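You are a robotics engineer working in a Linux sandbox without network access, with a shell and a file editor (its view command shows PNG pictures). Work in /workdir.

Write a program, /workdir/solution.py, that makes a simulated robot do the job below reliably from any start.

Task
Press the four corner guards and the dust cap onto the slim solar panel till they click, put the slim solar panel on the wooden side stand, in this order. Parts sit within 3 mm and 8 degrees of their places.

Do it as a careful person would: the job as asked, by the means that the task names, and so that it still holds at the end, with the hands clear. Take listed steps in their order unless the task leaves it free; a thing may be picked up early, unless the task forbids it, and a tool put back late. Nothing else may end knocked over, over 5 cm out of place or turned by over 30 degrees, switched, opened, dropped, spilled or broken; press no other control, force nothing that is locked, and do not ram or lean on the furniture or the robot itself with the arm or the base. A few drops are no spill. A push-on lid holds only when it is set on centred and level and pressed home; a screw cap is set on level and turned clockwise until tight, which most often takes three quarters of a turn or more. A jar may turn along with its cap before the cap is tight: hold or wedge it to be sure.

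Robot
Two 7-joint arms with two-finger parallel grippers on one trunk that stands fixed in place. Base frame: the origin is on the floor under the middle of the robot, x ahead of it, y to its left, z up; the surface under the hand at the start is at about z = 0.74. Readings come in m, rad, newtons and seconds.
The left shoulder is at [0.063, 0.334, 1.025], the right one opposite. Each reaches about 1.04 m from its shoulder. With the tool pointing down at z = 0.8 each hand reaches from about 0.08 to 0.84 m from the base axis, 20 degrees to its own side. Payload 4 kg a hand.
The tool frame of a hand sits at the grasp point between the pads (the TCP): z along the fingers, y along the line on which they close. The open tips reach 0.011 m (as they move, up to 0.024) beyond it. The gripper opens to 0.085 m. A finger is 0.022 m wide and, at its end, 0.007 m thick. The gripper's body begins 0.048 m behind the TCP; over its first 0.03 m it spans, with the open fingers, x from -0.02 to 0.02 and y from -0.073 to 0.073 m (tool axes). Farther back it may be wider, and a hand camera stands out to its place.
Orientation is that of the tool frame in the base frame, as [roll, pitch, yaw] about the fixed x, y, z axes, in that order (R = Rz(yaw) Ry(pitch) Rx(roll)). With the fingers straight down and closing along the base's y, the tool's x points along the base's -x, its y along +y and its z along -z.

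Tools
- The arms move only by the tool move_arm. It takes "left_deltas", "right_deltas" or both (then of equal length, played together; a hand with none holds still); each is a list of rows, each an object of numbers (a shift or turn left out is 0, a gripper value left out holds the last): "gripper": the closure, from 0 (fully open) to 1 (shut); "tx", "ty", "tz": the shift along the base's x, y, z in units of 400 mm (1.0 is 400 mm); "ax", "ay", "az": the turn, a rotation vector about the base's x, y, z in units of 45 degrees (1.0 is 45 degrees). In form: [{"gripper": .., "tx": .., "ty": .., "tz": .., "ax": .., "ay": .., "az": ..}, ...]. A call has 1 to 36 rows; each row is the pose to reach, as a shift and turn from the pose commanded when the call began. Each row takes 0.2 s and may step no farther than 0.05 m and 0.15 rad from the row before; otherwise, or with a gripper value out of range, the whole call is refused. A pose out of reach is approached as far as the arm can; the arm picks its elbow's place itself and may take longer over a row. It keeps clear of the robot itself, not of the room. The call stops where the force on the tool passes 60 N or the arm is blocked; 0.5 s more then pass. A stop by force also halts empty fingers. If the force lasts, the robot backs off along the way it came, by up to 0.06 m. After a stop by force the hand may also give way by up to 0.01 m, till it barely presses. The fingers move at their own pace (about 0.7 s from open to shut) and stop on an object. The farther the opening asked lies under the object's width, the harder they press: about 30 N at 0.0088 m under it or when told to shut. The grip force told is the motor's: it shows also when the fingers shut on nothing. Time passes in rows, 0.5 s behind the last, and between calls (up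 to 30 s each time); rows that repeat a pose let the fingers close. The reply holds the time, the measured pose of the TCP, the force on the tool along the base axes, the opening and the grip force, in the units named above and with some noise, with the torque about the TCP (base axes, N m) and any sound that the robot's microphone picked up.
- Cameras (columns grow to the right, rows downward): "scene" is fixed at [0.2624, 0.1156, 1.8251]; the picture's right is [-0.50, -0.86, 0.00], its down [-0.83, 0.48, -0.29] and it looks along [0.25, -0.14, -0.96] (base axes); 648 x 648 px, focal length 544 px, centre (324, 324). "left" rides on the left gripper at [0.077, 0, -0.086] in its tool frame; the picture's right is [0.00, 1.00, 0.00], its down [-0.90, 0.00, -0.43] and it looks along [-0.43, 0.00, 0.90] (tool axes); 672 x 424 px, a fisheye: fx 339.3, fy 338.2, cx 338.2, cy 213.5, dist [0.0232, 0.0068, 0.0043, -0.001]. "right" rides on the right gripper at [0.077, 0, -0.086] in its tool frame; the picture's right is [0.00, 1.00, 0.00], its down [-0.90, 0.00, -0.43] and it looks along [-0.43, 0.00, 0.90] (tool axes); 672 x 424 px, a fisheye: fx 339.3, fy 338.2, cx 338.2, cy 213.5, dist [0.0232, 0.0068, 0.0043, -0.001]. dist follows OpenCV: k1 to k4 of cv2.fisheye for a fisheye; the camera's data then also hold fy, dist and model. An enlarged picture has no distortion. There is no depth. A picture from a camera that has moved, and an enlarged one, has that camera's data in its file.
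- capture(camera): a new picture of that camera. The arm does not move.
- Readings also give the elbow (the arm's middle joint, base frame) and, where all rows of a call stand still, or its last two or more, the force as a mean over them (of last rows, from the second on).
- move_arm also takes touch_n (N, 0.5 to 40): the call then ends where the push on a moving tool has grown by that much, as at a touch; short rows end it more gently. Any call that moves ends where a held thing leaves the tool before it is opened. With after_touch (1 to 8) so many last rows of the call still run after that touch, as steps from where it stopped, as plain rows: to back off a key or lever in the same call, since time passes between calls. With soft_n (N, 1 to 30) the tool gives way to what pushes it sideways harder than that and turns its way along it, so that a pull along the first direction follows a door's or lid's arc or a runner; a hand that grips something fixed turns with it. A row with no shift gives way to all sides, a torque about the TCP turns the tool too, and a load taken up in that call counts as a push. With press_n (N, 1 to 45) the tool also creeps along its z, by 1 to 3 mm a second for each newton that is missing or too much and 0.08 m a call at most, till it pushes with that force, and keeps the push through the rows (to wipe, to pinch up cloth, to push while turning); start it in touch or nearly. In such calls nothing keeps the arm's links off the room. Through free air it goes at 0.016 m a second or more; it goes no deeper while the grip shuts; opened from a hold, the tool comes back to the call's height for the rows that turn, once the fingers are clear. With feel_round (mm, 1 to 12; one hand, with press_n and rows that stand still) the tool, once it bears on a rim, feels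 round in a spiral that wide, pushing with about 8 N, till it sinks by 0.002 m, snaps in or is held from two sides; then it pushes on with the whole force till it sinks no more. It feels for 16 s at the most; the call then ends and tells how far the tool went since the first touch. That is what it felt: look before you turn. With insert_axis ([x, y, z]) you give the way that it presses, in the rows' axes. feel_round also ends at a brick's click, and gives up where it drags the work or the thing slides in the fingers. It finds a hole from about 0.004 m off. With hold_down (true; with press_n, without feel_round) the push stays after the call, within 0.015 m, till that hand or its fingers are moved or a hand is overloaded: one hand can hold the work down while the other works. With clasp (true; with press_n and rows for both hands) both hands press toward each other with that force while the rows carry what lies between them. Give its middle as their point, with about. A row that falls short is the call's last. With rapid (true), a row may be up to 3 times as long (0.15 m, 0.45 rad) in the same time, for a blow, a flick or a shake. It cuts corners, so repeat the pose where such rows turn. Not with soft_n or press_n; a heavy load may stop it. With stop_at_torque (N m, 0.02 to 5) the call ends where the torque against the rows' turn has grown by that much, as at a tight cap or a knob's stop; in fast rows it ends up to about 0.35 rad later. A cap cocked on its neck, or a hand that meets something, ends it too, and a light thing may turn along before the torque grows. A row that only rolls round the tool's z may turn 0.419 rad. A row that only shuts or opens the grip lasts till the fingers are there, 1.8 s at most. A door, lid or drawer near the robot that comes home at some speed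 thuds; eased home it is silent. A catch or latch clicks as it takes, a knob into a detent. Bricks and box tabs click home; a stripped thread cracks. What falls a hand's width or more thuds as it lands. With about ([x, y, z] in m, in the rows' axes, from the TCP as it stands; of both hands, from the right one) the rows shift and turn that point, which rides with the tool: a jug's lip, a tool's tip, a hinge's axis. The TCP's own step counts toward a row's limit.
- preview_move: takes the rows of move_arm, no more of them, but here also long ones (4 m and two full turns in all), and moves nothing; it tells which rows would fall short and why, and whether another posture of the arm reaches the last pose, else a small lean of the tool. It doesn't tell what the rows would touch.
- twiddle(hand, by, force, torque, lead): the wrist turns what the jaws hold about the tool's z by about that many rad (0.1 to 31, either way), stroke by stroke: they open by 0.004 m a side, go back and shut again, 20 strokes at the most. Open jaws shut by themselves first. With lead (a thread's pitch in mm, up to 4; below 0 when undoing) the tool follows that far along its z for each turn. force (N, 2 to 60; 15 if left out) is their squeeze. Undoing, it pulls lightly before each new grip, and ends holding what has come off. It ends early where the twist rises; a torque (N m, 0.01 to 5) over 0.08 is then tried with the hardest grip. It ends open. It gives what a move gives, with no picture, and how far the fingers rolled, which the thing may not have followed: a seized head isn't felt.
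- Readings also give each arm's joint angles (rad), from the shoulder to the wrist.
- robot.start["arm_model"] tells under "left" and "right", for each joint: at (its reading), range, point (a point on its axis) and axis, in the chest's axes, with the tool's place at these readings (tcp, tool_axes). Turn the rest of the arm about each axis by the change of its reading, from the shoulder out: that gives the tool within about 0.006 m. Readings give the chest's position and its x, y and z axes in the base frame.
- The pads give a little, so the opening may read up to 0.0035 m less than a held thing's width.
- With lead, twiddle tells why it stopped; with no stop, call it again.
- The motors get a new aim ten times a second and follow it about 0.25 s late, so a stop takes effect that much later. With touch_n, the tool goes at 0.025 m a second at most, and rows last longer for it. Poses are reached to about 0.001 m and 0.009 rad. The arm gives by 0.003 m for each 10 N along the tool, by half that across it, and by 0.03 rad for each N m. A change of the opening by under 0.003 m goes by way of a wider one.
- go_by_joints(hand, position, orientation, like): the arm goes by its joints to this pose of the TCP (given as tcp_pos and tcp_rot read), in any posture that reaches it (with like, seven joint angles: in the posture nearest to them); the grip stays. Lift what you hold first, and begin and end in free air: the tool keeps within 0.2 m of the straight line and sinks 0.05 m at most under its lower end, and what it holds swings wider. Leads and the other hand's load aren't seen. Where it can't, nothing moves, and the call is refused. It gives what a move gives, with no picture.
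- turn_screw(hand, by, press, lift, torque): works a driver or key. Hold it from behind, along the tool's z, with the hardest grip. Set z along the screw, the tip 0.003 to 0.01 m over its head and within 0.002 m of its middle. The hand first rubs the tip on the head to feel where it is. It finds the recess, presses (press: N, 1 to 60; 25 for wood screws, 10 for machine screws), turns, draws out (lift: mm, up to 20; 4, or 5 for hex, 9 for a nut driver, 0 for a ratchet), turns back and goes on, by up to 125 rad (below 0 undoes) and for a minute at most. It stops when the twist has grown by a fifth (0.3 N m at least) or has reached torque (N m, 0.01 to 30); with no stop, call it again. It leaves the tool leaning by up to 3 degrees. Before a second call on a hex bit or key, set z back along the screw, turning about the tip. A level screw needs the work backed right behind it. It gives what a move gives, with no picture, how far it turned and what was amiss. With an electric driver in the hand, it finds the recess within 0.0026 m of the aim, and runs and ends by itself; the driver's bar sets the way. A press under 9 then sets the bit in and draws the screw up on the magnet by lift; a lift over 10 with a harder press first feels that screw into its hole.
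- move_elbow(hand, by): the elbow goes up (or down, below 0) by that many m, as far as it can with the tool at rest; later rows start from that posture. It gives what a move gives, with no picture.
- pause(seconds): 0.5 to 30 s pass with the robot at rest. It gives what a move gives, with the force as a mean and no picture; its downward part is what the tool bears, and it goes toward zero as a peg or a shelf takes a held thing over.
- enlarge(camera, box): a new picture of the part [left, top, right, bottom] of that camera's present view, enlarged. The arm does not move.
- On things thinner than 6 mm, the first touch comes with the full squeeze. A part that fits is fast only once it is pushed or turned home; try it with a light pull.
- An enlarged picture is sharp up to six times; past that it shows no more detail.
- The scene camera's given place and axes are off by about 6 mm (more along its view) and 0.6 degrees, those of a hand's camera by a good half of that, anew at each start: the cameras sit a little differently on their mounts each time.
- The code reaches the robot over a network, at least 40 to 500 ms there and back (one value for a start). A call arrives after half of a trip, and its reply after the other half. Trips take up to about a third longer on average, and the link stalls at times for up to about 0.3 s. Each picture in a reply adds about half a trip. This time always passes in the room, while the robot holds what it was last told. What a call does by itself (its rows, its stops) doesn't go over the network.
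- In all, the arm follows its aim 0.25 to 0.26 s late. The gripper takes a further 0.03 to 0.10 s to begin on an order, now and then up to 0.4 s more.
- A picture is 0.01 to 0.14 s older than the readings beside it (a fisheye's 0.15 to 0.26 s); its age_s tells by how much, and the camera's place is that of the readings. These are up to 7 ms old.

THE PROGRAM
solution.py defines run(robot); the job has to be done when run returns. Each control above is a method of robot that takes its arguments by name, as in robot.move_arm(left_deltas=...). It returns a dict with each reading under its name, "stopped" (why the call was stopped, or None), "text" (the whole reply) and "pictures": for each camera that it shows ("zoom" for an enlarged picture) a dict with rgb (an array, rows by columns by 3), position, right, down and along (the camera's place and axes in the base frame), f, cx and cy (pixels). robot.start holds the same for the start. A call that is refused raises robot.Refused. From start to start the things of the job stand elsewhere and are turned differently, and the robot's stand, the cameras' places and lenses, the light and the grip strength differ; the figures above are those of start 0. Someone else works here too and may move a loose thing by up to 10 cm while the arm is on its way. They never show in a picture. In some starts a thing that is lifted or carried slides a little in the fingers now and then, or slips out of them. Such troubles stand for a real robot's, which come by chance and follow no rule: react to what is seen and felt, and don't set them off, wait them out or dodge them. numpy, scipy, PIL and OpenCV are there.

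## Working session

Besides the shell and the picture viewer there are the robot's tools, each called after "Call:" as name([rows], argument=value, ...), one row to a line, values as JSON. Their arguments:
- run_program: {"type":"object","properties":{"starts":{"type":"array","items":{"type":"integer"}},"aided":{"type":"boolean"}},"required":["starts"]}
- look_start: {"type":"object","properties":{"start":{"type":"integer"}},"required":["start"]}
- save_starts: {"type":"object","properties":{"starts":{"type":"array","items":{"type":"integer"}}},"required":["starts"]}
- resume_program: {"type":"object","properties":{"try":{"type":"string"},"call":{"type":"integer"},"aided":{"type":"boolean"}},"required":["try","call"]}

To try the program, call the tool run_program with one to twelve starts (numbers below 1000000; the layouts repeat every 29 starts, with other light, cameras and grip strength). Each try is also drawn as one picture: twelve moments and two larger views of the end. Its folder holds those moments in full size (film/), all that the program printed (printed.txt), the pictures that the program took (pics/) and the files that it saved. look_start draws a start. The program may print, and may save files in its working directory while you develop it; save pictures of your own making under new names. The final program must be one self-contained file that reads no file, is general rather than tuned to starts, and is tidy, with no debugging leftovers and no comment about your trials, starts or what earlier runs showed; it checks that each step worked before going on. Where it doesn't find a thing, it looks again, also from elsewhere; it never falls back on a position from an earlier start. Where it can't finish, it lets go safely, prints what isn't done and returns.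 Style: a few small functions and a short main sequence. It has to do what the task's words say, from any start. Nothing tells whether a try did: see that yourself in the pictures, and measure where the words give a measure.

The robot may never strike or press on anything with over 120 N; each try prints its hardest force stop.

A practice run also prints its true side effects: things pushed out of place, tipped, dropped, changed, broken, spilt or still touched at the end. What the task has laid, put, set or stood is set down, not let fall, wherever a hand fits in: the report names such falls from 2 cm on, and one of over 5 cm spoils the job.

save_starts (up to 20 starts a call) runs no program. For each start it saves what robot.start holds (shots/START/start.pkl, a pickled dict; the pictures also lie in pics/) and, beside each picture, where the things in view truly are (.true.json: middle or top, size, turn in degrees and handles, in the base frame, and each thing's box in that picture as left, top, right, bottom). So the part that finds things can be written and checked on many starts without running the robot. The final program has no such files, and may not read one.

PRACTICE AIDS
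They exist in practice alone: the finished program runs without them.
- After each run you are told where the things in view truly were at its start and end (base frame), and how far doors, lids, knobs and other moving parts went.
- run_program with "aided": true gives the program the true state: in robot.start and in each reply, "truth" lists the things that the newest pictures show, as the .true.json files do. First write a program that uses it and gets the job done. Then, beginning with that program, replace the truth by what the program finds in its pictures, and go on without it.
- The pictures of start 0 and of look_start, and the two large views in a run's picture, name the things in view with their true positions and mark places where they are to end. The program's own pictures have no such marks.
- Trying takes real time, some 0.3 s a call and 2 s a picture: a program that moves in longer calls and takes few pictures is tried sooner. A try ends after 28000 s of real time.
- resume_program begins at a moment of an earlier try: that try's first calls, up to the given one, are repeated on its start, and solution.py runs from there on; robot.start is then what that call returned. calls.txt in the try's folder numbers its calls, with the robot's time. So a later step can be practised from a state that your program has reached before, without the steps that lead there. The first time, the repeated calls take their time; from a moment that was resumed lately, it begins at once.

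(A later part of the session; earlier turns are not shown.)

```bash
cd /workdir && sed -n 330,730p solution.py
```

```text
    scores = 1
    for weight, names, rectangles in pattern:
        inside = np.any([((u - a) * (u - b) <= 0) & ((v - c) * (v - d) <= 0) for a, b, c, d in rectangles], 0)
        kernel = (inside / max(inside.sum(), 1)).astype(np.float32)
        share = cv2.filter2D(among(colours, names).astype(np.float32), -1, kernel, borderType=cv2.BORDER_CONSTANT)
        scores = scores * (0.95 * share + 0.05) ** weight
    return scores


def find_pattern(views, pattern, centre, radius, span=np.pi, yaw=0):
    """The level pose, at the height of centre, where a pattern fits best, and its score from 0 to 1."""
    for cell, step in ((0.005, 0.09), (0.002, 0.02)):
        points, colours = colour_map(views, centre, radius + 0.25, cell)
        allowed = norm(points - centre, axis=2) < radius
        found = []
        for angle in yaw + np.arange(-span, span, step):
            scores = cv2.blur(pattern_scores(colours, pattern, angle, cell), (3, 3)) * allowed
            found.append((scores.max(), angle, scores))
        score, yaw, scores = max(found, key=lambda f: f[0])
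        centre, radius, span = points.reshape(-1, 3)[scores.argmax()], 0.012, 0.08
    return flat(points[scores >= 0.98 * score].mean(0), yaw), score


def find_furniture(views, thing, centre, radius, span=np.pi / 2):
    pose, score = find_pattern(views, thing.pattern, centre, radius, span)
    if score < thing.least_score:
        raise Retry(f'the {thing.name} is not in sight')
    return pose


def find_blobs(views, part, centre, hidden, radius=0.55):
    """The places on the table round centre that show the colour and rough size of a part."""
    cell, size = 0.002, np.ptp(np.vstack(part.shape), axis=0)[0] ** 2
    points, colours = colour_map(views, (*centre, TABLE + 0.014), radius, cell, hidden)
    count, blobs = cv2.connectedComponents(among(colours, 'orange red').astype(np.uint8))
    places = []
    for blob in (blobs == i for i in range(1, count)):
        if 0.25 < blob.sum() * cell ** 2 / size < 4 and among(colours[blob], part.colour).mean() > 0.5:
            place = np.array([*points[blob].mean(0)[:2], TABLE])
            if norm(place[:2] - centre) < radius and all(norm(place - other) > 0.025 for other in places):
                places.append(place)
    return places


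def match_edges(view, pose, reach):
    """Looks across each of the panel's edges for its rise in brightness, up to reach mm off."""
    points, across, steps = PANEL_EDGES
    from_dark_side = ((apply(inv(pose), view.pose[:3, 3]) - points) * across).sum(1) < 0
    points = points + np.outer(steps * from_dark_side, (0, 0, 1))
    at, ahead, aside = (view.project(apply(pose, points + MM * d)) for d in (0, across, np.cross(across, (0, 0, 1))))
    normal = (aside - at)[:, ::-1] * (1, -1) / norm(aside - at, axis=1)[:, None]
    normal *= np.sign(((ahead - at) * normal).sum(1))[:, None]
    size = np.abs(view.pixel_size(apply(pose, points))) / MM
    ramp = np.linspace(-1, 1, 41)
    offsets = ramp * np.maximum(reach / size, 3)[:, None]
    path = at[:, None] + offsets[..., None] * normal[:, None]
    blur = max(0.7, reach / np.median(size) / 12)
    grey = cv2.GaussianBlur(view.rgb[..., 0] ** 2, (0, 0), blur)
    grey[view.covered(view.gripper, 0.001) | (excess(view.rgb, 0, 1) > 0.14)] = np.nan
    rise = np.subtract(*(sample(grey, path + s * blur * normal[:, None], np.nan) for s in (1.5, -1.5)))
    visible = np.isfinite(rise).all(1)
    rise = np.nan_to_num(rise)
    best = (rise * (1 - 0.4 * ramp ** 2)).argmax(1)[:, None]
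    peak = np.take_along_axis(rise, best, 1)
    near_peak = abs(offsets - np.take_along_axis(offsets, best, 1)) < 2.5 * blur
    weight = np.maximum(rise - 0.6 * peak, 0) * near_peak + 1e-9
    pixels = at + normal * np.average(offsets, 1, weight)[:, None]
    found = visible & (peak[:, 0] > 500) & (abs(ramp[best[:, 0]]) < 1)

    def misfit(panel, camera=None):
        off = view.project(apply(panel, points[found]), camera) - pixels[found]
        return (off * normal[found]).sum(1) * size[found]

    return misfit, visible, found


def fit_panel(view, pose, freedom, reaches=(6, 5, 3, 2, 1)):
    """The panel's pose refined on its edges, and the share of its sides or ends that is amiss."""
    for reach in reaches:
        misfit, visible, found = match_edges(view, pose, reach)
        if found.sum() < 25:
            return pose, 1
        (motion,), errors = adjust(lambda m: misfit(pose @ m), freedom, reach / 4)
        pose = pose @ motion
    found[found] = errors < max(0.5, view.pixel_size(pose[:3, 3]) / MM)
    sides_and_ends = abs(PANEL_EDGES[1].T[:2]) > 0.8
    return pose, 1 - min((found & edges).sum() / max((visible & edges).sum(), 10) for edges in sides_and_ends)


def resting(pose, shelves):
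    """The panel's pose, level unless it clearly is not: on the shelves if they bear both halves, else on the table."""
    if abs(pose[2, 0]) < 0.03 and abs(pose[2, 1]) < 0.06:
        pose = flat(pose[:3, 3], heading(pose))
    halves = [ConvexHull(apply(pose, box(0, 143 * s, -29, 29, -99, 99))) for s in (-1, 1)]
    borne = all(any(separation(half, ConvexHull(shelf)) < -0.008 for shelf in shelves) for half in halves)
    low = pose[2, 3] - THICKNESS - 0.14 * abs(pose[2, 0])
    return raised(pose, (SHELF if borne else TABLE + 0.002) - low)


def find_panel(view, near):
    """The panel's pose as this view shows it, whichever way round it lies, on the table or higher."""
    heights = SHELF + THICKNESS + np.array([0, -7, 7, -14, 14, -21, -28, -35]) * MM
    guesses = (find_pattern([view], PANEL_PATTERN, (*near[:2, 3], z), 0.03, 0.2, heading(near) + flip)[0]
               for flip, z in product((0, np.pi), heights))
    pose, amiss = best_of((fit_panel(view, guess, (20, 20, 20, 3, 10, 10)) for guess in guesses), 0.15)
    if amiss > 0.3:
        raise Retry('the panel is not where it was seen')
    return pose


def camera_correction(views, poses):
    """The change to the camera's mount by which all views agree on the panel on the fixture, and the panel's pose."""
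    misfits = [match_edges(view, pose, 1)[0] for view, pose in zip(views, poses)]
    panel = flat((*poses[0][:2, 3], SHELF + THICKNESS), heading(poses[0]))
    (motion, correction), errors = adjust(
        lambda m, c: np.concatenate([misfit(panel @ m, view.given @ c) for view, misfit in zip(views, misfits)]),
        [(500, 500, 0, 0, 0, 500), (50, 50, 50, 5, 5, 5)], 3)
    if np.median(errors) > 0.35:
        raise Retry('the views of the panel disagree')
    return correction, panel @ motion


def outline(view, near, hidden):
    """Pixels on the free border of the orange or red patch nearest to a point."""
    rgb = cv2.GaussianBlur(view.rgb, (0, 0), 1)
    patch = (excess(rgb, 0, 1) > 0.06) & (excess(rgb, 0, 2) > 0.12)
    disc = cv2.getStructuringElement(cv2.MORPH_ELLIPSE, (13, 13))
    patch = cv2.morphologyEx(patch.astype(np.uint8), cv2.MORPH_CLOSE, disc)
    borders = [c for c in cv2.findContours(patch, cv2.RETR_EXTERNAL, cv2.CHAIN_APPROX_NONE)[0] if len(c) > 150]
    if not borders:
        return np.empty((0, 2))
    border = max(borders, key=lambda c: cv2.pointPolygonTest(c, tuple(view.project(near)), True))[:, 0]
    inner = (border > 2).all(1) & (border < np.array(patch.shape[::-1]) - 3).all(1)
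    covered = view.covered(view.gripper, 0.001) | view.covered(hidden, 0.003)
    border = border[inner & ~covered[border[:, 1], border[:, 0]]]
    return border[::len(border) // 200 + 1].astype(float)


def outline_misfit(view, shape, pose, pixels):
    """How many mm the pixels lie outside the outline of a shape."""
    distances = []
    for piece in shape:
        corners = view.project(apply(pose, piece))
        hull = corners[cv2.convexHull(corners.astype(np.float32), returnPoints=False)[:, 0]]
        sides = np.roll(hull, -1, 0) - hull
        normals = sides[:, ::-1] * (1, -1) / (norm(sides, axis=1)[:, None] + 1e-9)
        distances.append((pixels @ normals.T - (hull * normals).sum(1)).max(1))
    return (np.min(distances, 0) + 0.5) * view.pixel_size(pose[:3, 3]) / MM


def fit_part(sights, part, pose, freedom):
    """A part's pose refined on its outline in some views, and the mean error in mm."""
    for tolerance in (3, 0.5):
        (motion,), errors = adjust(
            lambda m: np.concatenate([outline_misfit(view, part.shape, pose @ m, pixels) for view, pixels in sights]),
            freedom, tolerance)
        pose = pose @ motion
    return pose, errors.mean()


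def middle_of(sights):
    """Where the rays through the middles of the outlines meet; for one ray, just over the table."""
    rays = [view.ray(pixels.mean(0)) for view, pixels in sights]
    weights = [np.eye(3) - np.outer(ray, ray) for ray in rays] + [np.diag((0, 0, 0.001))]
    points = [view.pose[:3, 3] for view, _ in sights] + [(0, 0, TABLE + 0.014)]
    return np.linalg.solve(sum(weights), sum(weight @ point for weight, point in zip(weights, points)))


def ends_of(view, pixels):
    """Level poses on the table under the two ends of a long outline, with x pointing outward."""
    points = np.array([middle_of([(view, pixel[None])]) for pixel in pixels])
    middle = points.mean(0)
    x, y, _ = np.linalg.svd(points - middle)[2][0]
    axes = [flat((*middle[:2], TABLE), np.arctan2(y, x) + turn) for turn in (0, np.pi)]
    return [axis @ frame((apply(inv(axis), points)[:, 0].max() - 0.011, 0, 0)) for axis in axes]


def unlikeness(a, b):
    """How much two sets of pixels differ in their convex form, wherever they lie."""
    ways = circle(1)
    spans = (a @ ways.T).max(0) - (b @ ways.T).max(0)
    return norm(spans - ways @ (2 * ways.T @ spans / len(ways)))


def find_upright(sights, part):
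    """The best pose of a part that stands upright on the table, and its error."""
    place = (*middle_of(sights)[:2], TABLE)
    return best_of((fit_part(sights, part, flat(place, yaw), (20, 20, 0, 0, 0, 90 * (part is GUARD)))
                    for yaw in (np.arange(8) * np.pi / 4 if part is GUARD else [0])))


def find_tumbled(sights, part):
    """The best pose of a part that may lie on any of its sides and at any height, and its error."""
    hull, middle = ConvexHull(np.vstack(part.shape)), middle_of(sights)
    sides = [frame(turn=Rotation.align_vectors([(0, 0, -1)], [normal])[0].as_rotvec())
             for normal in np.unique(hull.equations[:, :3].round(1), axis=0)]
    guesses = [flat(middle, yaw) @ side @ frame(-hull.max_bound * (0, 0, 0.5))
               for side, yaw in product(sides, np.arange(24) * np.pi / 12)]
    guesses.sort(key=lambda pose: sum(unlikeness(view.project(apply(pose, hull.points)), pixels)
                                      for view, pixels in sights))
    return best_of((fit_part(sights, part, pose, (20, 20, 20, 90, 90, 90)) for pose in guesses[:200]), 0.25)


def right_way_round(view, pose):
    """The cap's pose, reversed if its dark bore or its ribs show at the end that should be closed and smooth."""
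    def roughness(cap):
        point = np.r_[apply(cap, (0, 0, 0.0125))[:2], apply(cap, CAP.shape[0])[:, 2].max() - 0.001]
        across = np.cross(cap[:3, 2], point - view.pose[:3, 3])
        line = view.project(point + np.outer(np.linspace(-0.007, 0.007, 40), across / norm(across)))
        red = sample(cv2.GaussianBlur(view.rgb[..., 0], (0, 0), 1), line[None], 0) + 1
        return np.abs(np.diff(red)).sum() / red.mean()

    reverse = pose @ frame((0, 0, 0.0158), (np.pi, 0, 0))
    return reverse if roughness(pose) > min(1.8, roughness(reverse) + 0.2) else pose


# ---------------------------------------------------------------- motion

class Arm:
    """One arm with its camera.

    aim is the commanded pose, load the held part and the hand's pose on it, sway a sideways slant of its views.
    """

    def __init__(self, robot, side):
        model = robot.start['arm_model'][side]
        self.robot, self.side, self.sign = robot, side, 1 if side == 'left' else -1
        self.shoulder = np.add(model['point'][1], robot.start['chest position'])
        self.roll_sign = -np.sign(np.dot(model['axis'][6], model['tool_axes'][2]))
        self.read(robot.start)
        self.aim, self.load, self.sway = self.pose, None, 0
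        self.lens = robot.start['pictures'][side]
        self.mount = inv(self.pose) @ camera_pose(self.lens)
        self.correction, self.calibrated, self.balance = np.eye(4), False, np.ones(3, np.float32)

    def read(self, reply):
        turn = Rotation.from_euler('xyz', reply[f'{self.side}_tcp_rot']).as_rotvec()
        self.pose = frame(reply[f'{self.side}_tcp_pos'], turn)
        self.push, self.width = reply[f'{self.side}_ft_force'][2], reply[f'{self.side}_gripper_width']
        self.joints = np.array(reply[f'{self.side}_joint angles'])
        self.roll = self.roll_sign * self.joints[6]
        self.clicked = any(sound in reply.get('text', '') for sound in ('snap', 'click'))

    def easy_yaw(self, place):
        """The yaw at which the wrist is in the middle of its range."""
        return np.arctan2(*(place - self.shoulder)[1::-1]) + np.pi

    def roll_at(self, pose):
        return wrap(yaw_and_lean(pose)[0] - self.easy_yaw(pose[:3, 3]))

    def stretch(self, pose):
        return norm(apply(pose, (0, 0, -WRIST)) - self.shoulder)

    def reaches(self, pose):
        return self.stretch(pose) < REACH

    def holds(self, part):
        return -0.005 < self.width - part.width < 0.009

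    def path(self, goal, step):
        """Poses along the straight way to a goal, turning the way that the wrist allows."""
        start, end = (np.r_[p[:3, 3], np.hstack(yaw_and_lean(p))] for p in (self.aim, goal))
        start[3] = self.easy_yaw(start[:3]) + self.roll + wrap(self.roll_at(self.aim) - self.roll)
        turn = wrap(end[3] - start[3])
        end[3] = start[3] + turn if abs(turn) < 0.2 else self.easy_yaw(end[:3]) + self.roll_at(goal)
        change = end - start
        count = int(max(norm(change[:3]) / step, (abs(change[3]) + norm(change[4:])) / 0.14)) + 1
        return [hand_pose(p[:3], p[3], p[4:]) for p in np.linspace(start, end, count + 1)[1:]]

    def move(self, goal, width=None, step=0.04, hold=0, **touch):
        """Goes to a pose. With touch_n, tells whether a touch ended the move."""
        path, way = self.path(goal, step) + [goal] * hold, (goal - self.aim)[:3, 3]
        grip = {} if width is None else {'gripper': float(np.clip(1 - width / 0.085, 0, 1))}
        for poses in (path[i:i + 36] for i in range(0, len(path), 36)):
            steps = [np.r_[(p - self.aim)[:3, 3] / 0.4, turn_of(p @ inv(self.aim)) / (np.pi / 4)] for p in poses]
            rows = [dict(zip(('tx', 'ty', 'tz', 'ax', 'ay', 'az'), s.tolist()), **grip) for s in steps]
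            reply = self.robot.move_arm(**{f'{self.side}_deltas': rows}, **touch)
            self.read(reply)
            self.aim = poses[-1]
            if reply['stopped'] and touch:
                self.aim = frame(way * (way @ (self.pose - goal)[:3, 3]) / (way @ way)) @ goal
                return True
            if reply['stopped'] or gap(self.pose, self.aim)[0] > 0.02:
                self.aim = self.pose
                raise Retry(f'the {self.side} arm stopped short: {reply["stopped"]}')
        return False

    def shift(self, by, **options):
        return self.move(frame(by) @ self.aim, **options)

    def grip(self, width):
        self.move(self.aim, width, hold=1)

    def feel(self):
        """Feels round for the hole under the held part, and pushes it in."""
        self.read(self.robot.move_arm(**{f'{self.side}_deltas': [{'tz': 0}] * 3}, press_n=16, feel_round=3))
        self.aim = self.pose

    def settle(self, goal):
        """Goes to a pose and takes out what is left of the error."""
        if gap(goal, self.pose)[0] > 0.004:
            self.move(goal, step=0.02)
        for _ in range(4):
            distance, angle = gap(goal, self.pose)
            if distance < 0.0007 and angle < 0.01:
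                return
            error = 0.6 * turn_of(inv(self.pose) @ goal) * (angle > 0.01)
            self.move(frame(0.6 * (goal - self.pose)[:3, 3]) @ self.aim @ frame(turn=error))
        if gap(goal, self.pose)[0] > 0.003:
            raise Retry(f'the {self.side} hand does not reach its place')

    def lifted(self, pose):
        """The pose, raised if need be so that hand and load pass over everything on the table."""
        part, grasp = self.load or (None, None)
        low = bottom(pose @ inv(grasp), part.shape) if part else bottom(pose, gripper_shape(0.03))
        return raised(pose, max(0, (OVER_PARTS if part is PANEL else OVER_PANEL) - low))

    def rise(self):
        if self.lifted(self.aim)[2, 3] > self.aim[2, 3] + 0.001:
            self.move(self.lifted(self.aim), step=0.015)

    def unfold(self):
        """If shoulder or wrist is folded over, goes up and back into free air and regains the usual posture."""
        q, place = self.joints, np.array([0.45, 0.4 * self.sign, 1.1])
        if (q[1] < 0 and max(abs(q[[0, 2]])) > 1.5) or (q[5] < 0 and abs(q[4]) > 1.4):
            with suppress(Retry):
                self.shift((place - self.aim[:3, 3]) * (1, 0, 1))
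            with suppress(self.robot.Refused):
                self.read(self.robot.go_by_joints(hand=self.side, position=place.tolist(), like=USUAL_POSTURE,
                                                  orientation=[np.pi, 0, float(self.easy_yaw(place) - np.pi)]))
                self.aim = self.pose

    def passes(self, leaflet, goal):
        """Whether hand and load keep clear of the leaflet on the straight way to a goal."""
        load = placed(inv(self.load[1]), self.load[0].shape) if self.load else []
        shape = gripper_shape(0.085) + WRIST_SHAPE + load
        obstacle = ConvexHull(apply(leaflet, LEAFLET.shape[0]))
        return all(separation(ConvexHull(piece), obstacle) > 0.02
                   for pose in self.path(goal, 0.04) for piece in placed(pose, shape))

    def travel(self, goal, leaflet, width=None):
        """Goes up and across to over the goal, if need be by way of the room in front of the leaflet."""
        self.rise()
        self.unfold()
        goal = self.lifted(goal)
        for pose in (self.aim, goal):
            if leaflet is not None and not self.passes(leaflet, goal):
                self.move(frame(-leaflet[:3, 0] * max(0, apply(inv(leaflet), pose[:3, 3])[0] + 0.16)) @ pose)
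        self.move(goal, width, hold=2)

    def viewpoint(self, point, yaw, distance, slant=-0.2):
        """The hand's pose from which the camera sees a point at this slant, leaning outward as far as needed."""
        outward = (point - self.shoulder)[:2] / norm((point - self.shoulder)[:2])
        seen = self.mount[:3, 3] + distance * np.array([np.sin(slant), self.sway, np.cos(slant)])
        poses = [hand_pose(point, yaw, a * outward[::-1] * (1, -1)) @ frame(-seen) for a in np.arange(0, 0.7, 0.05)]
        return next(filter(self.reaches, poses), poses[-1])

    def look(self, points=None):
        """An enlarged view of these points, or else a wide one."""
        size = np.array(self.lens['rgb'].shape[1::-1])
        corners = np.r_[0.13 * size[0], 0, 0.87 * size[0], size[1]]
        if points is not None:
            local = apply(inv(self.pose @ self.mount), points)
            matrix = np.array([[self.lens['f'], 0, self.lens['cx']], [0, self.lens['fy'], self.lens['cy']], [0, 0, 1]])
            rays = local[None, :, :2] / np.maximum(local[:, 2:], 0.01)
            pixels = np.clip(cv2.fisheye.distortPoints(rays, matrix, np.array(self.lens['dist']))[0], 0, size)
            corners = np.r_[pixels.min(0), pixels.max(0)]
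        reply = self.robot.enlarge(camera=self.side, box=corners.astype(int).tolist())
        return View(reply['pictures']['zoom'], self)


# ---------------------------------------------------------------- the workplace

class Bench:
    """What is known of the table, and how far the job has come. shunned are hand poses that did not work well."""

    def __init__(self, robot):
        self.arms = [Arm(robot, side) for side in ('left', 'right')]
        self.mounted, self.loose, self.views, self.shunned = [], [], [], []
        self.poses, self.panel = {}, None

    def survey(self, attempt):
        """Finds everything from high above. At each attempt these and the later views are taken from other places."""
        self.views, aside = [], ((0, 0), (-0.05, -0.04), (0.03, 0.06))[attempt % 3]
        for arm in self.arms:
            arm.sway = 2.5 * aside[1]
        for x, y, z, yaw, width in ((0.5, 0.22, 1.15, 0, 0.085), (0.52, 0.3, 1.12, -np.pi / 2, 0.005)):
            for arm in sorted(self.arms, key=lambda a: a.aim[2, 3]):
                place = x + aside[0], (y + aside[1]) * arm.sign, z
                self.go(arm, hand_pose(place, yaw * arm.sign), width, alone=False)
            self.views += [arm.look() for arm in self.arms]
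        for thing in (STAND, FIXTURE):
            self.poses[thing.name] = find_furniture(self.views, thing, (0.55, 0, SHELF), 0.55)
        x, y = self.poses['fixture'][:2, 3]
        self.poses['leaflet'] = find_furniture(self.views, LEAFLET, (x + 0.33, y, TABLE), 0.36, 0.6)
        self.panel, score = max((find_pattern(self.views, PANEL_PATTERN, (x, y, z + THICKNESS), 0.5)
                                 for z in (TABLE, SHELF)), key=lambda found: found[1])
        if score < 0.45:
            raise Retry('the panel is not in sight')
        hidden = self.fixed_pieces(LEAFLET, STAND)
        self.loose = [(part, place) for part in (GUARD, CAP) for place in find_blobs(self.views, part, (x, y), hidden)]
```

```bash
cd /workdir && sed -n 730,1123p solution.py
```

```text
        self.loose = [(part, place) for part in (GUARD, CAP) for place in find_blobs(self.views, part, (x, y), hidden)]

    def free_seats(self, part):
        return [seat for seat in part.seats if not any(seat is taken for _, taken in self.mounted)]

    def next_part(self):
        return next(filter(self.free_seats, (GUARD, CAP)), None)

    def free_spot(self):
        """A bare place on the mat that both arms reach."""
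        middle = np.array([0.45, 0, TABLE])
        points, colours = colour_map(self.views, middle, 0.25, 0.005)
        bare = np.all([among(colours, 'green'), *(norm(points - place, axis=2) > 0.025 for _, place in self.loose)], 0)
        room = 0.005 * cv2.distanceTransform(bare.astype(np.uint8), cv2.DIST_L2, 3)
        return points.reshape(-1, 3)[np.argmax(np.minimum(room, 0.06) - 0.1 * norm(points - middle, axis=2))]

    def furniture(self, *things):
        return [piece for thing in things for piece in placed(self.poses[thing.name], thing.shape)]

    def fixed_pieces(self, *things):
        """Convex pieces of this furniture and of the mounted parts."""
        mounted = [piece for part, seat in self.mounted for piece in placed(self.panel @ seat, part.shape)]
        return self.furniture(*things) + mounted

    def pieces(self, *things):
        """The same, and the room round the loose parts."""
        return self.fixed_pieces(*things) + [place + LOOSE_ROOM for _, place in self.loose]

    def cramped(self, pose, width):
        """Whether the hand at this pose would touch the panel, what is on it, or a support."""
        pieces = self.fixed_pieces(FIXTURE, STAND) + placed(self.panel, PANEL.shape)
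        return hand_room(pose, width, map(ConvexHull, pieces)).min() < 0.0005

    def easiest(self, options, width, drawback=lambda option: 0):
        """Of (arm, hand poses, ...) the one in reach with most room and least strain, or None."""
        pieces = self.pieces(LEAFLET, FIXTURE, STAND) + placed(self.panel, PANEL.shape)
        obstacles = [ConvexHull(piece) for piece in pieces]
        scales = np.r_[0.012, np.full(len(obstacles) - 1, 0.003)]

        def cost(option):
            arm, poses = option[:2]
            total = drawback(option) + 0.1 * np.ptp([arm.roll_at(pose) for pose in poses])
            for pose in poses:
                total += 10 * np.exp(-hand_room(pose, width, obstacles) / scales).sum()
                total += 3 * norm(yaw_and_lean(pose)[1])
                total += (arm.roll_at(pose) / 2.4) ** 8 + (0.33 / arm.stretch(pose)) ** 6
                total += 10 * sum(np.less(gap(pose, other), (0.01, 0.15)).all() for other in self.shunned)
            return total

        return min((o for o in options if all(o[0].reaches(raised(p, 0.04)) for p in o[1])), key=cost, default=None)

    def go(self, arm, pose, width=None, alone=True):
        """Brings a hand over a pose, with the other one out of its way."""
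        for other in self.arms:
            if alone and other is not arm:
                self.park(other)
        arm.travel(pose, self.poses.get('leaflet'), width)

    def park(self, arm):
        place = np.array([0.42, 0.45 * arm.sign, 1.08])
        if norm(arm.aim[:3, 3] - place) > 0.01:
            self.go(arm, hand_pose(place, arm.easy_yaw(place) + np.clip(arm.roll, -2, 2)), alone=False)


# ---------------------------------------------------------------- looking closely

def view_from_side(bench, arm, pose, size, turn=0, distance=0.27, slant=-0.2):
    """A view of the panel or a support; with no turn, its length lies across the picture."""
    place, across = pose[:3, 3], heading(pose) + np.pi / 2
    yaw = arm.easy_yaw(place) + wrap(2 * (across - arm.easy_yaw(place))) / 2 + turn
    bench.go(arm, arm.viewpoint(place, yaw, distance, slant), 0.085)
    return arm.look(apply(pose, box(-size[0], size[0], -size[1], size[1], 0, 0)))


def inspect_panel(bench, arm):
    """Measures where the panel lies, and makes sure that each part that has clicked in is seen in its seat."""
    view = view_from_side(bench, arm, bench.panel, (165, 50))
    bench.panel = resting(find_panel(view, bench.panel), bench.furniture(FIXTURE, STAND))
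    bare = among(view.colours(), 'green pale dark blue')
    for part, seat in bench.mounted:
        shown = bare[view.covered(placed(bench.panel @ seat, part.shape), 0)]
        if shown.sum() > 0.7 * len(shown):
            bench.mounted = [entry for entry in bench.mounted if entry[1] is not seat]
            raise Retry(f'a {part.name} is not in its seat')


def calibrate(bench, arm):
    """Finds how the camera sits on its mount, from three views of the panel on the fixture."""
    views, poses, turn = [], [], np.copysign(np.pi / 2, arm.roll)
    for stance in ((turn, 0.25, -0.6), (0, 0.22, -0.2), (-turn, 0.25, -0.6)):
        views.append(view_from_side(bench, arm, bench.panel, (155, 40), *stance))
        poses.append(find_panel(views[-1], bench.panel))
    arm.correction, bench.panel = camera_correction(views, poses)
    arm.calibrated = True


def sight_part(bench, arm, place, slant, width):
    """A close view of a small part, and its outline there."""
    middle = place + (0, 0, 0.014)
    poses = [arm.viewpoint(middle, arm.easy_yaw(place) + roll, 0.19, slant) for roll in (0, -0.8, 0.8, -1.6, 1.6)]
    choice = bench.easiest([(arm, [pose]) for pose in poses], width)
    bench.go(arm, choice[1][0] if choice else poses[0], width)
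    view = arm.look(middle + box(-50, 50, -50, 50, 0, 0))
    return view, outline(view, middle, bench.pieces(STAND))


def locate_part(bench, arm, part, place):
    """The pose of a small part, if one fits, and the outlines seen: from a second view as well if it is not upright."""
    sights = []
    for slant, width, find, tolerance in ((-0.2, 0.04, find_upright, 0.33), (-0.6, 0.085, find_tumbled, 0.45)):
        sights.append(sight_part(bench, arm, place, slant, width))
        if len(sights[-1][1]) < 30:
            return None, []
        pose, error = find(sights, part)
        if error < tolerance:
            return right_way_round(sights[0][0], pose) if part is CAP else pose, sights
    return None, sights


def locate_panel_end(bench, arm, seat, hand):
    """Measures the panel anew at the end where a seat is, with the hand turned as it will be there."""
    end = bench.panel @ frame((np.copysign(0.1, seat[0, 3]), 0, 0))
    bench.go(arm, arm.viewpoint(end[:3, 3], yaw_and_lean(hand)[0], 0.17))
    view = arm.look(apply(end, box(-70, 70, -40, 40, 0, 0)))
    pose, amiss = fit_panel(view, bench.panel, (20, 20, 0, 0, 0, 3), (4, 2, 1))
    if amiss > 0.45 or gap(pose, bench.panel)[0] > 0.008:
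        raise Retry('the panel has moved')
    bench.panel = pose


def check_grasp(bench, arm):
    """Measures how far the small part has slid in the fingers, where its outline is clear enough."""
    part, grasp = arm.load
    if not arm.holds(part):
        raise Retry(f'the {part.name} is no longer in the fingers')
    middle = apply(arm.pose @ inv(grasp), (0, 0, 0.012))
    view = arm.look(middle + box(-25, 25, -25, 25, -20, 20))
    pixels = outline(view, middle, bench.pieces(STAND))
    if len(pixels) > 30:
        freedom = abs(grasp[:3, :3]) @ (2 if part is GUARD else 0.3, 0.3, 3)
        pose, error = fit_part([(view, pixels)], part, view.tool @ inv(grasp), (*freedom, 0, 0, 0))
        if error < 0.5:
            arm.load = part, inv(pose) @ view.tool


# ---------------------------------------------------------------- handling

def grasp_on(part, yaw, lean, depth):
    """The hand's pose on a part, its fingertips depth beyond the axis. A positive lean raises the camera."""
    tips = (-depth * np.sign(lean), 0, np.dot(part.hold, (1, np.sin(abs(lean)), max(0, -np.cos(lean)))))
    return flat((0, 0, 0), yaw) @ hand_pose(tips, 0) @ frame(turn=(0, lean, 0)) @ frame((0, 0, -tip_reach(part.width)))


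def grasps(part, leans=np.arange(0, 0.9, 0.12)):
    yaws = np.linspace(0, 2 * np.pi, part.turns, endpoint=False)
    return [grasp_on(part, yaw, lean, 0.006 * lean) for lean, yaw in product(leans, yaws)]


def tipped_grasps(part, pose):
    """Grasps that close level and across the axis of a tipped part, as deep as the table and its own body allow."""
    def clear(grasp):
        hand = placed(grasp, gripper_shape(part.width) + WRIST_SHAPE)
        return bottom(pose, hand) > bottom(pose, part.shape) + 0.0015 and all(
            separation(ConvexHull(a), ConvexHull(b)) > 0.001 for a, b in product(hand, part.shape[:-1]))

    all_round = np.linspace(0, 2 * np.pi, part.turns, endpoint=False)
    sides = [np.arctan2(pose[2, 1], pose[2, 0])] if tilt(pose) < 3 else all_round
    rows = ((grasp_on(part, side + np.pi * (lean < 0), lean, depth * MM) for depth in (6, 4, 2, 0, -2))
            for side, lean in product(sides, np.arange(-2.6, 2.7, 0.2)))
    return [grasp for row in rows for grasp in islice(filter(clear, row), 1)]


def most_upright(grasp):
    """The turn that a part so held keeps when it is set down, as the hand can lean only so far."""
    lean = np.arctan2(grasp[2, 0], -grasp[2, 2])
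    return frame(turn=grasp[:3, 1] * (np.clip(lean, *LEANS) - lean))


def opening(part):
    return part.width + (0.018 if part is PANEL else 0.012)


def pick(bench, arm, part, pose, grasp):
    """Takes up a part. A pose that the hand does not get to stays shunned."""
    way = (pose @ grasp)[:3, 2] * 0.022
    bench.shunned.append(pose @ grasp)
    bench.go(arm, frame(-way) @ pose @ grasp, opening(part))
    arm.settle(frame(-way) @ pose @ grasp)
    if arm.shift(way, step=0.005, touch_n=5):
        raise Retry(f'the fingers met something on their way to the {part.name}')
    bench.shunned.pop()
    arm.grip(0)
    if not arm.holds(part):
        raise Retry(f'the fingers missed the {part.name}')
    arm.load = part, grasp @ frame((inv(pose @ grasp) @ arm.pose)[:3, 3] * (1, 0, 1))
    arm.rise()


def release(arm):
    arm.load = None
    arm.grip(arm.width + 0.01)
    arm.rise()


def set_down(bench, arm, pose):
    """Lowers the load to a pose till it bears on something, and lets go."""
    goal = pose @ arm.load[1]
    bench.go(arm, goal)
    arm.settle(raised(goal, 0.014))
    arm.shift((0, 0, -0.02), step=0.003, touch_n=5)
    release(arm)


def set_aside(bench, arm):
    """Stands the held small part on a bare place. If it has to stay tipped, its top is kept from facing away."""
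    spot, (part, grasp) = bench.free_spot(), arm.load
    stance = raised(most_upright(grasp), -bottom(most_upright(grasp), part.shape))
    poses = [flat(spot, yaw) @ stance for yaw in np.arange(12) * np.pi / 6]
    plan = bench.easiest([(arm, [pose @ grasp], pose) for pose in poses], opening(part),
                         lambda option: 0.2 * abs(arm.roll_at(option[1][0])) + 6 * max(0, option[2][0, 2]) ** 2)
    if plan is None:
        raise Retry('no bare place is in reach')
    set_down(bench, arm, plan[2])
    bench.loose.append((part, spot))
    if tilt(stance) > TOPPLES:
        bench.shunned += plan[1]


def draw_away(bench, arm, starts):
    """Takes hold of what lies hemmed in at one of these level poses, and draws it along their x into the open."""
    options = [(arm, [start @ frame((x, 0, 0.002)) @ grasp for x in (0, 0.035)], grasp)
               for start, grasp in product(starts, grasps(CAP))]
    plan = bench.easiest(options, 0.06, lambda option: 30 * option[2][0, 1] ** 2)
    if plan:
        bench.shunned.append(plan[1][0])
        bench.go(arm, plan[1][0], 0.06)
        if not arm.move(plan[1][0], step=0.005, touch_n=5):
            arm.grip(0)
            arm.move(plan[1][1], step=0.005, touch_n=5)
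        if 0.002 < arm.width < 0.05:
            raise Retry('a small part had to be drawn into the open')
        release(arm)


def press(bench, arm, seat):
    """Slides the held part up to its seat and pushes it down; tells whether it clicked."""
    arm.move(raised(bench.panel @ seat @ arm.load[1], 0.026), step=0.02, hold=2)
    check_grasp(bench, arm)
    part, grasp = arm.load
    home = bench.panel @ seat @ grasp
    arm.settle(frame((bench.panel @ seat)[:3, :3] @ part.lead) @ raised(home, 0.015))
    arm.shift((0, 0, -0.004))
    arm.settle(raised(home, 0.011))
    for _ in range(15):
        if arm.clicked:
            break
        if arm.push > (4.5 if arm.pose[2, 3] > home[2, 3] + 0.005 else 18):
            arm.feel()
            break
        arm.shift((0, 0, -0.0015))
    if arm.clicked:
        arm.shift((0, 0, -0.002))
        return True
    arm.rise()
    return False


def let_go(bench):
    """Puts down what the hands still hold, and takes them clear."""
    for arm in bench.arms:
        part = arm.load[0] if arm.load and arm.holds(arm.load[0]) else None
        if part is PANEL:
            arm.shift((0, 0, -0.06), step=0.003, touch_n=5)
        elif part:
            set_aside(bench, arm)
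        release(arm)


# ---------------------------------------------------------------- the steps of the job

def plan_carry(bench, arms, support):
    goals = [raised(support, THICKNESS) @ flat((0, 0, 0), yaw) for yaw in (0, np.pi)]
    plan = bench.easiest([(arm, [bench.panel @ grasp, goal @ grasp], grasp, goal)
                          for arm, grasp, goal in product(arms, grasps(PANEL), goals)], opening(PANEL))
    if plan is None:
        raise Retry('the panel is out of reach')
    return plan


def bring_panel(bench, thing):
    """Lays the panel in the middle of the fixture or the stand, unless it is seen to lie there."""
    support = bench.poses[thing.name]
    arm = plan_carry(bench, bench.arms, support)[0]
    for attempt in range(4):
        support = find_furniture([view_from_side(bench, arm, support, (230, 110))], thing, support[:3, 3], 0.11)
        bench.poses[thing.name] = support
        inspect_panel(bench, arm)
        ends = apply(inv(raised(support, THICKNESS)) @ bench.panel, [(-0.13, 0, 0), (0.13, 0, 0)])
        borne = (abs(abs(ends) - (0.13, 0, 0)) < (0.007, 0.009, 0.003)).all()
        centred = norm(ends.mean(0)[:2]) < 0.0025
        if borne and (centred or attempt > 1 or thing is FIXTURE):
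            return
        _, _, grasp, goal = plan_carry(bench, [arm], support)
        pick(bench, arm, PANEL, bench.panel, grasp)
        set_down(bench, arm, goal)
        bench.panel = goal
    raise Retry(f'the panel does not come to rest on the {thing.name}')


def stand_anew(bench, part, pose):
    """Stands a small part that has tipped over, or is hard to reach, where either hand can take it."""
    part = UPTURNED_GUARD if part is GUARD and tilt(pose) > 3 else part
    ways = grasps(part) if tilt(pose) < 0.1 else tipped_grasps(part, pose)
    options = [(arm, [pose @ grasp], grasp, tilt(most_upright(grasp))) for arm, grasp in product(bench.arms, ways)]
    plan = bench.easiest(options, opening(part), lambda option: 6 * option[3] + 2 * (option[3] > TOPPLES))
    if plan is None:
        raise Retry(f'the {part.name} is out of reach')
    if bench.cramped(plan[1][0], opening(part)):
        under = (*apply(pose, np.vstack(part.shape)).mean(0)[:2], bottom(pose, part.shape))
        return draw_away(bench, plan[0], [flat(under, yaw) for yaw in np.arange(12) * np.pi / 6])
    pick(bench, plan[0], part, pose, plan[2])
    set_aside(bench, plan[0])


def choose_job(bench, part):
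    """The leftmost loose part's place, the arm for it, and the leftmost seat in that arm's reach, if any."""
    places = [place for kind, place in bench.loose if kind.name == part.name]
    if not places:
        raise Retry(f'no loose {part.name} is in sight')
    place = max(places, key=lambda p: p[1])
    arms = sorted(bench.arms, key=lambda arm: norm(arm.shoulder - place))
    for seat, arm in product(sorted(bench.free_seats(part), key=lambda s: -(bench.panel @ s)[1, 3]), arms):
        if all(arm.reaches(raised(p @ grasps(part)[0], 0.05)) for p in (frame(place), bench.panel @ seat)):
            return place, arm, seat
    return place, arms[0], None


def mount_next(bench, part):
    """Presses one loose part into a free seat, or else stands it where that can be done."""
    place, arm, seat = choose_job(bench, part)
    bench.loose = [entry for entry in bench.loose if entry[1] is not place]
    pose, sights = locate_part(bench, arm, part, place)
    if not sights:
        return
    if pose is None:
        return draw_away(bench, arm, ends_of(*sights[0]))
    plan = seat is not None and tilt(pose) < 0.1 and bench.easiest(
        [(arm, [pose @ grasp, bench.panel @ seat @ flat((0, 0, 0), yaw) @ grasp], grasp, yaw)
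         for grasp in grasps(part, [0]) for yaw in ([0] if part is GUARD else np.arange(4) * np.pi / 2)], opening(part))
    if not plan or bench.cramped(plan[1][0], opening(part)):
        return stand_anew(bench, part, pose)
    _, (_, hand), grasp, yaw = plan
    pick(bench, arm, part, pose, grasp)
    for _ in range(3):
        locate_panel_end(bench, arm, seat, hand)
        if press(bench, arm, seat @ flat((0, 0, 0), yaw)):
            bench.mounted.append((part, seat))
            return release(arm)
    raise Retry(f'the {part.name} does not click in')


def assemble(bench):
    """Lays the panel on the fixture and presses on the guards, then the cap."""
    bring_panel(bench, FIXTURE)
    for arm in sorted(bench.arms, key=lambda a: a.aim[2, 3]):
        if not arm.calibrated:
            calibrate(bench, arm)
    for _ in range(ATTEMPTS):
        mount_next(bench, bench.next_part())
        if not bench.next_part():
            return
    raise Retry('the parts do not all go on')


def run(robot):
    bench = Bench(robot)
    for attempt in range(ATTEMPTS):
        try:
            let_go(bench)
            bench.survey(attempt)
            if bench.next_part():
                assemble(bench)
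            bring_panel(bench, STAND)
            print('Done: all five parts have clicked in, and the panel lies on the stand.')
            break
        except (Retry, robot.Refused) as trouble:
            print(f'Looking again: {trouble}.')
    else:
        print(f'Not done: {len(bench.free_seats(GUARD))} corner guards and {len(bench.free_seats(CAP))} dust caps',
              'are still to be pressed on, and the panel is not seen to lie on the stand.')
    with suppress(Retry, robot.Refused):
        let_go(bench)
        for arm in bench.arms:
            bench.park(arm)
```

```bash
cd /workdir && ls runs/038_start129 runs/038_start129/pics | head -60; cat runs/038_start129/calls.txt | cut -c1-260 | head -90
```

```text
runs/038_start129:
calls.txt
film
film.png
pics
printed.txt
solution.py

runs/038_start129/pics:
000_left.json
000_left.png
000_right.json
000_right.png
000_scene.json
000_scene.png
006_zoom.json
006_zoom.png
007_zoom.json
007_zoom.png
012_zoom.json
012_zoom.png
013_zoom.json
013_zoom.png
017_zoom.json
017_zoom.png
020_zoom.json
020_zoom.png
035_zoom.json
035_zoom.png
036_zoom.json
036_zoom.png
041_zoom.json
041_zoom.png
042_zoom.json
042_zoom.png
046_zoom.json
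046_zoom.png
049_zoom.json
049_zoom.png
068_zoom.json
068_zoom.png
069_zoom.json
069_zoom.png
074_zoom.json
074_zoom.png
075_zoom.json
075_zoom.png
079_zoom.json
079_zoom.png
081_zoom.json
081_zoom.png
095_zoom.json
095_zoom.png
096_zoom.json
096_zoom.png
100_zoom.json
100_zoom.png
101_zoom.json
101_zoom.png
105_zoom.json
1 1.0 s move_arm
2 2.0 s move_arm
3 4.0 s move_arm
4 5.8 s move_arm
5 5.9 s enlarge
6 6.1 s enlarge
7 14.0 s move_arm
8 21.8 s move_arm
9 21.9 s enlarge
10 22.1 s enlarge
11 33.0 s move_arm
12 36.4 s move_arm
13 36.5 s enlarge
14 39.8 s move_arm
15 39.9 s enlarge
16 45.8 s move_arm
17 47.0 s move_arm
18 47.8 s move_arm
19 49.6 s move_arm
20 50.9 s move_arm
21 52.1 s move_arm
22 53.7 s move_arm
23 57.4 s move_arm
24 65.2 s move_arm
25 66.5 s move_arm
26 66.6 s enlarge
27 66.7 s enlarge
28 74.7 s move_arm
29 82.5 s move_arm
30 82.6 s enlarge
31 82.8 s enlarge
32 93.9 s move_arm
33 97.4 s move_arm
34 97.5 s enlarge
35 100.6 s move_arm
36 100.7 s enlarge
37 106.5 s move_arm
38 107.8 s move_arm
39 108.6 s move_arm
40 109.4 s move_arm
41 111.0 s move_arm
42 112.4 s move_arm
43 113.6 s move_arm
44 116.2 s move_arm
45 117.4 s move_arm
46 118.6 s move_arm
47 119.8 s move_arm
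48 123.2 s move_arm
49 131.1 s move_arm
50 132.6 s move_arm
51 132.7 s enlarge
52 132.8 s enlarge
53 140.8 s move_arm
54 148.6 s move_arm
55 148.7 s enlarge
56 148.9 s enlarge
57 159.7 s move_arm
58 163.1 s move_arm
59 163.2 s enlarge
60 165.5 s move_arm
61 165.6 s enlarge
62 170.6 s move_arm
63 172.0 s move_arm
64 172.8 s move_arm
65 173.6 s move_arm
66 175.1 s move_arm
67 176.3 s move_arm
68 177.6 s move_arm
69 179.2 s move_arm
70 183.4 s move_arm
71 191.3 s move_arm
72 192.1 s move_arm
73 192.2 s enlarge
74 192.4 s enlarge
75 200.3 s move_arm
76 208.2 s move_arm
77 208.3 s enlarge
78 208.5 s enlarge
79 218.8 s move_arm
80 222.2 s move_arm
81 222.3 s enlarge
82 224.7 s move_arm
83 224.8 s enlarge
84 229.8 s move_arm
85 231.0 s move_arm
86 231.8 s move_arm
87 232.7 s move_arm
88 234.0 s move_arm
89 235.2 s move_arm
90 236.5 s move_arm
```

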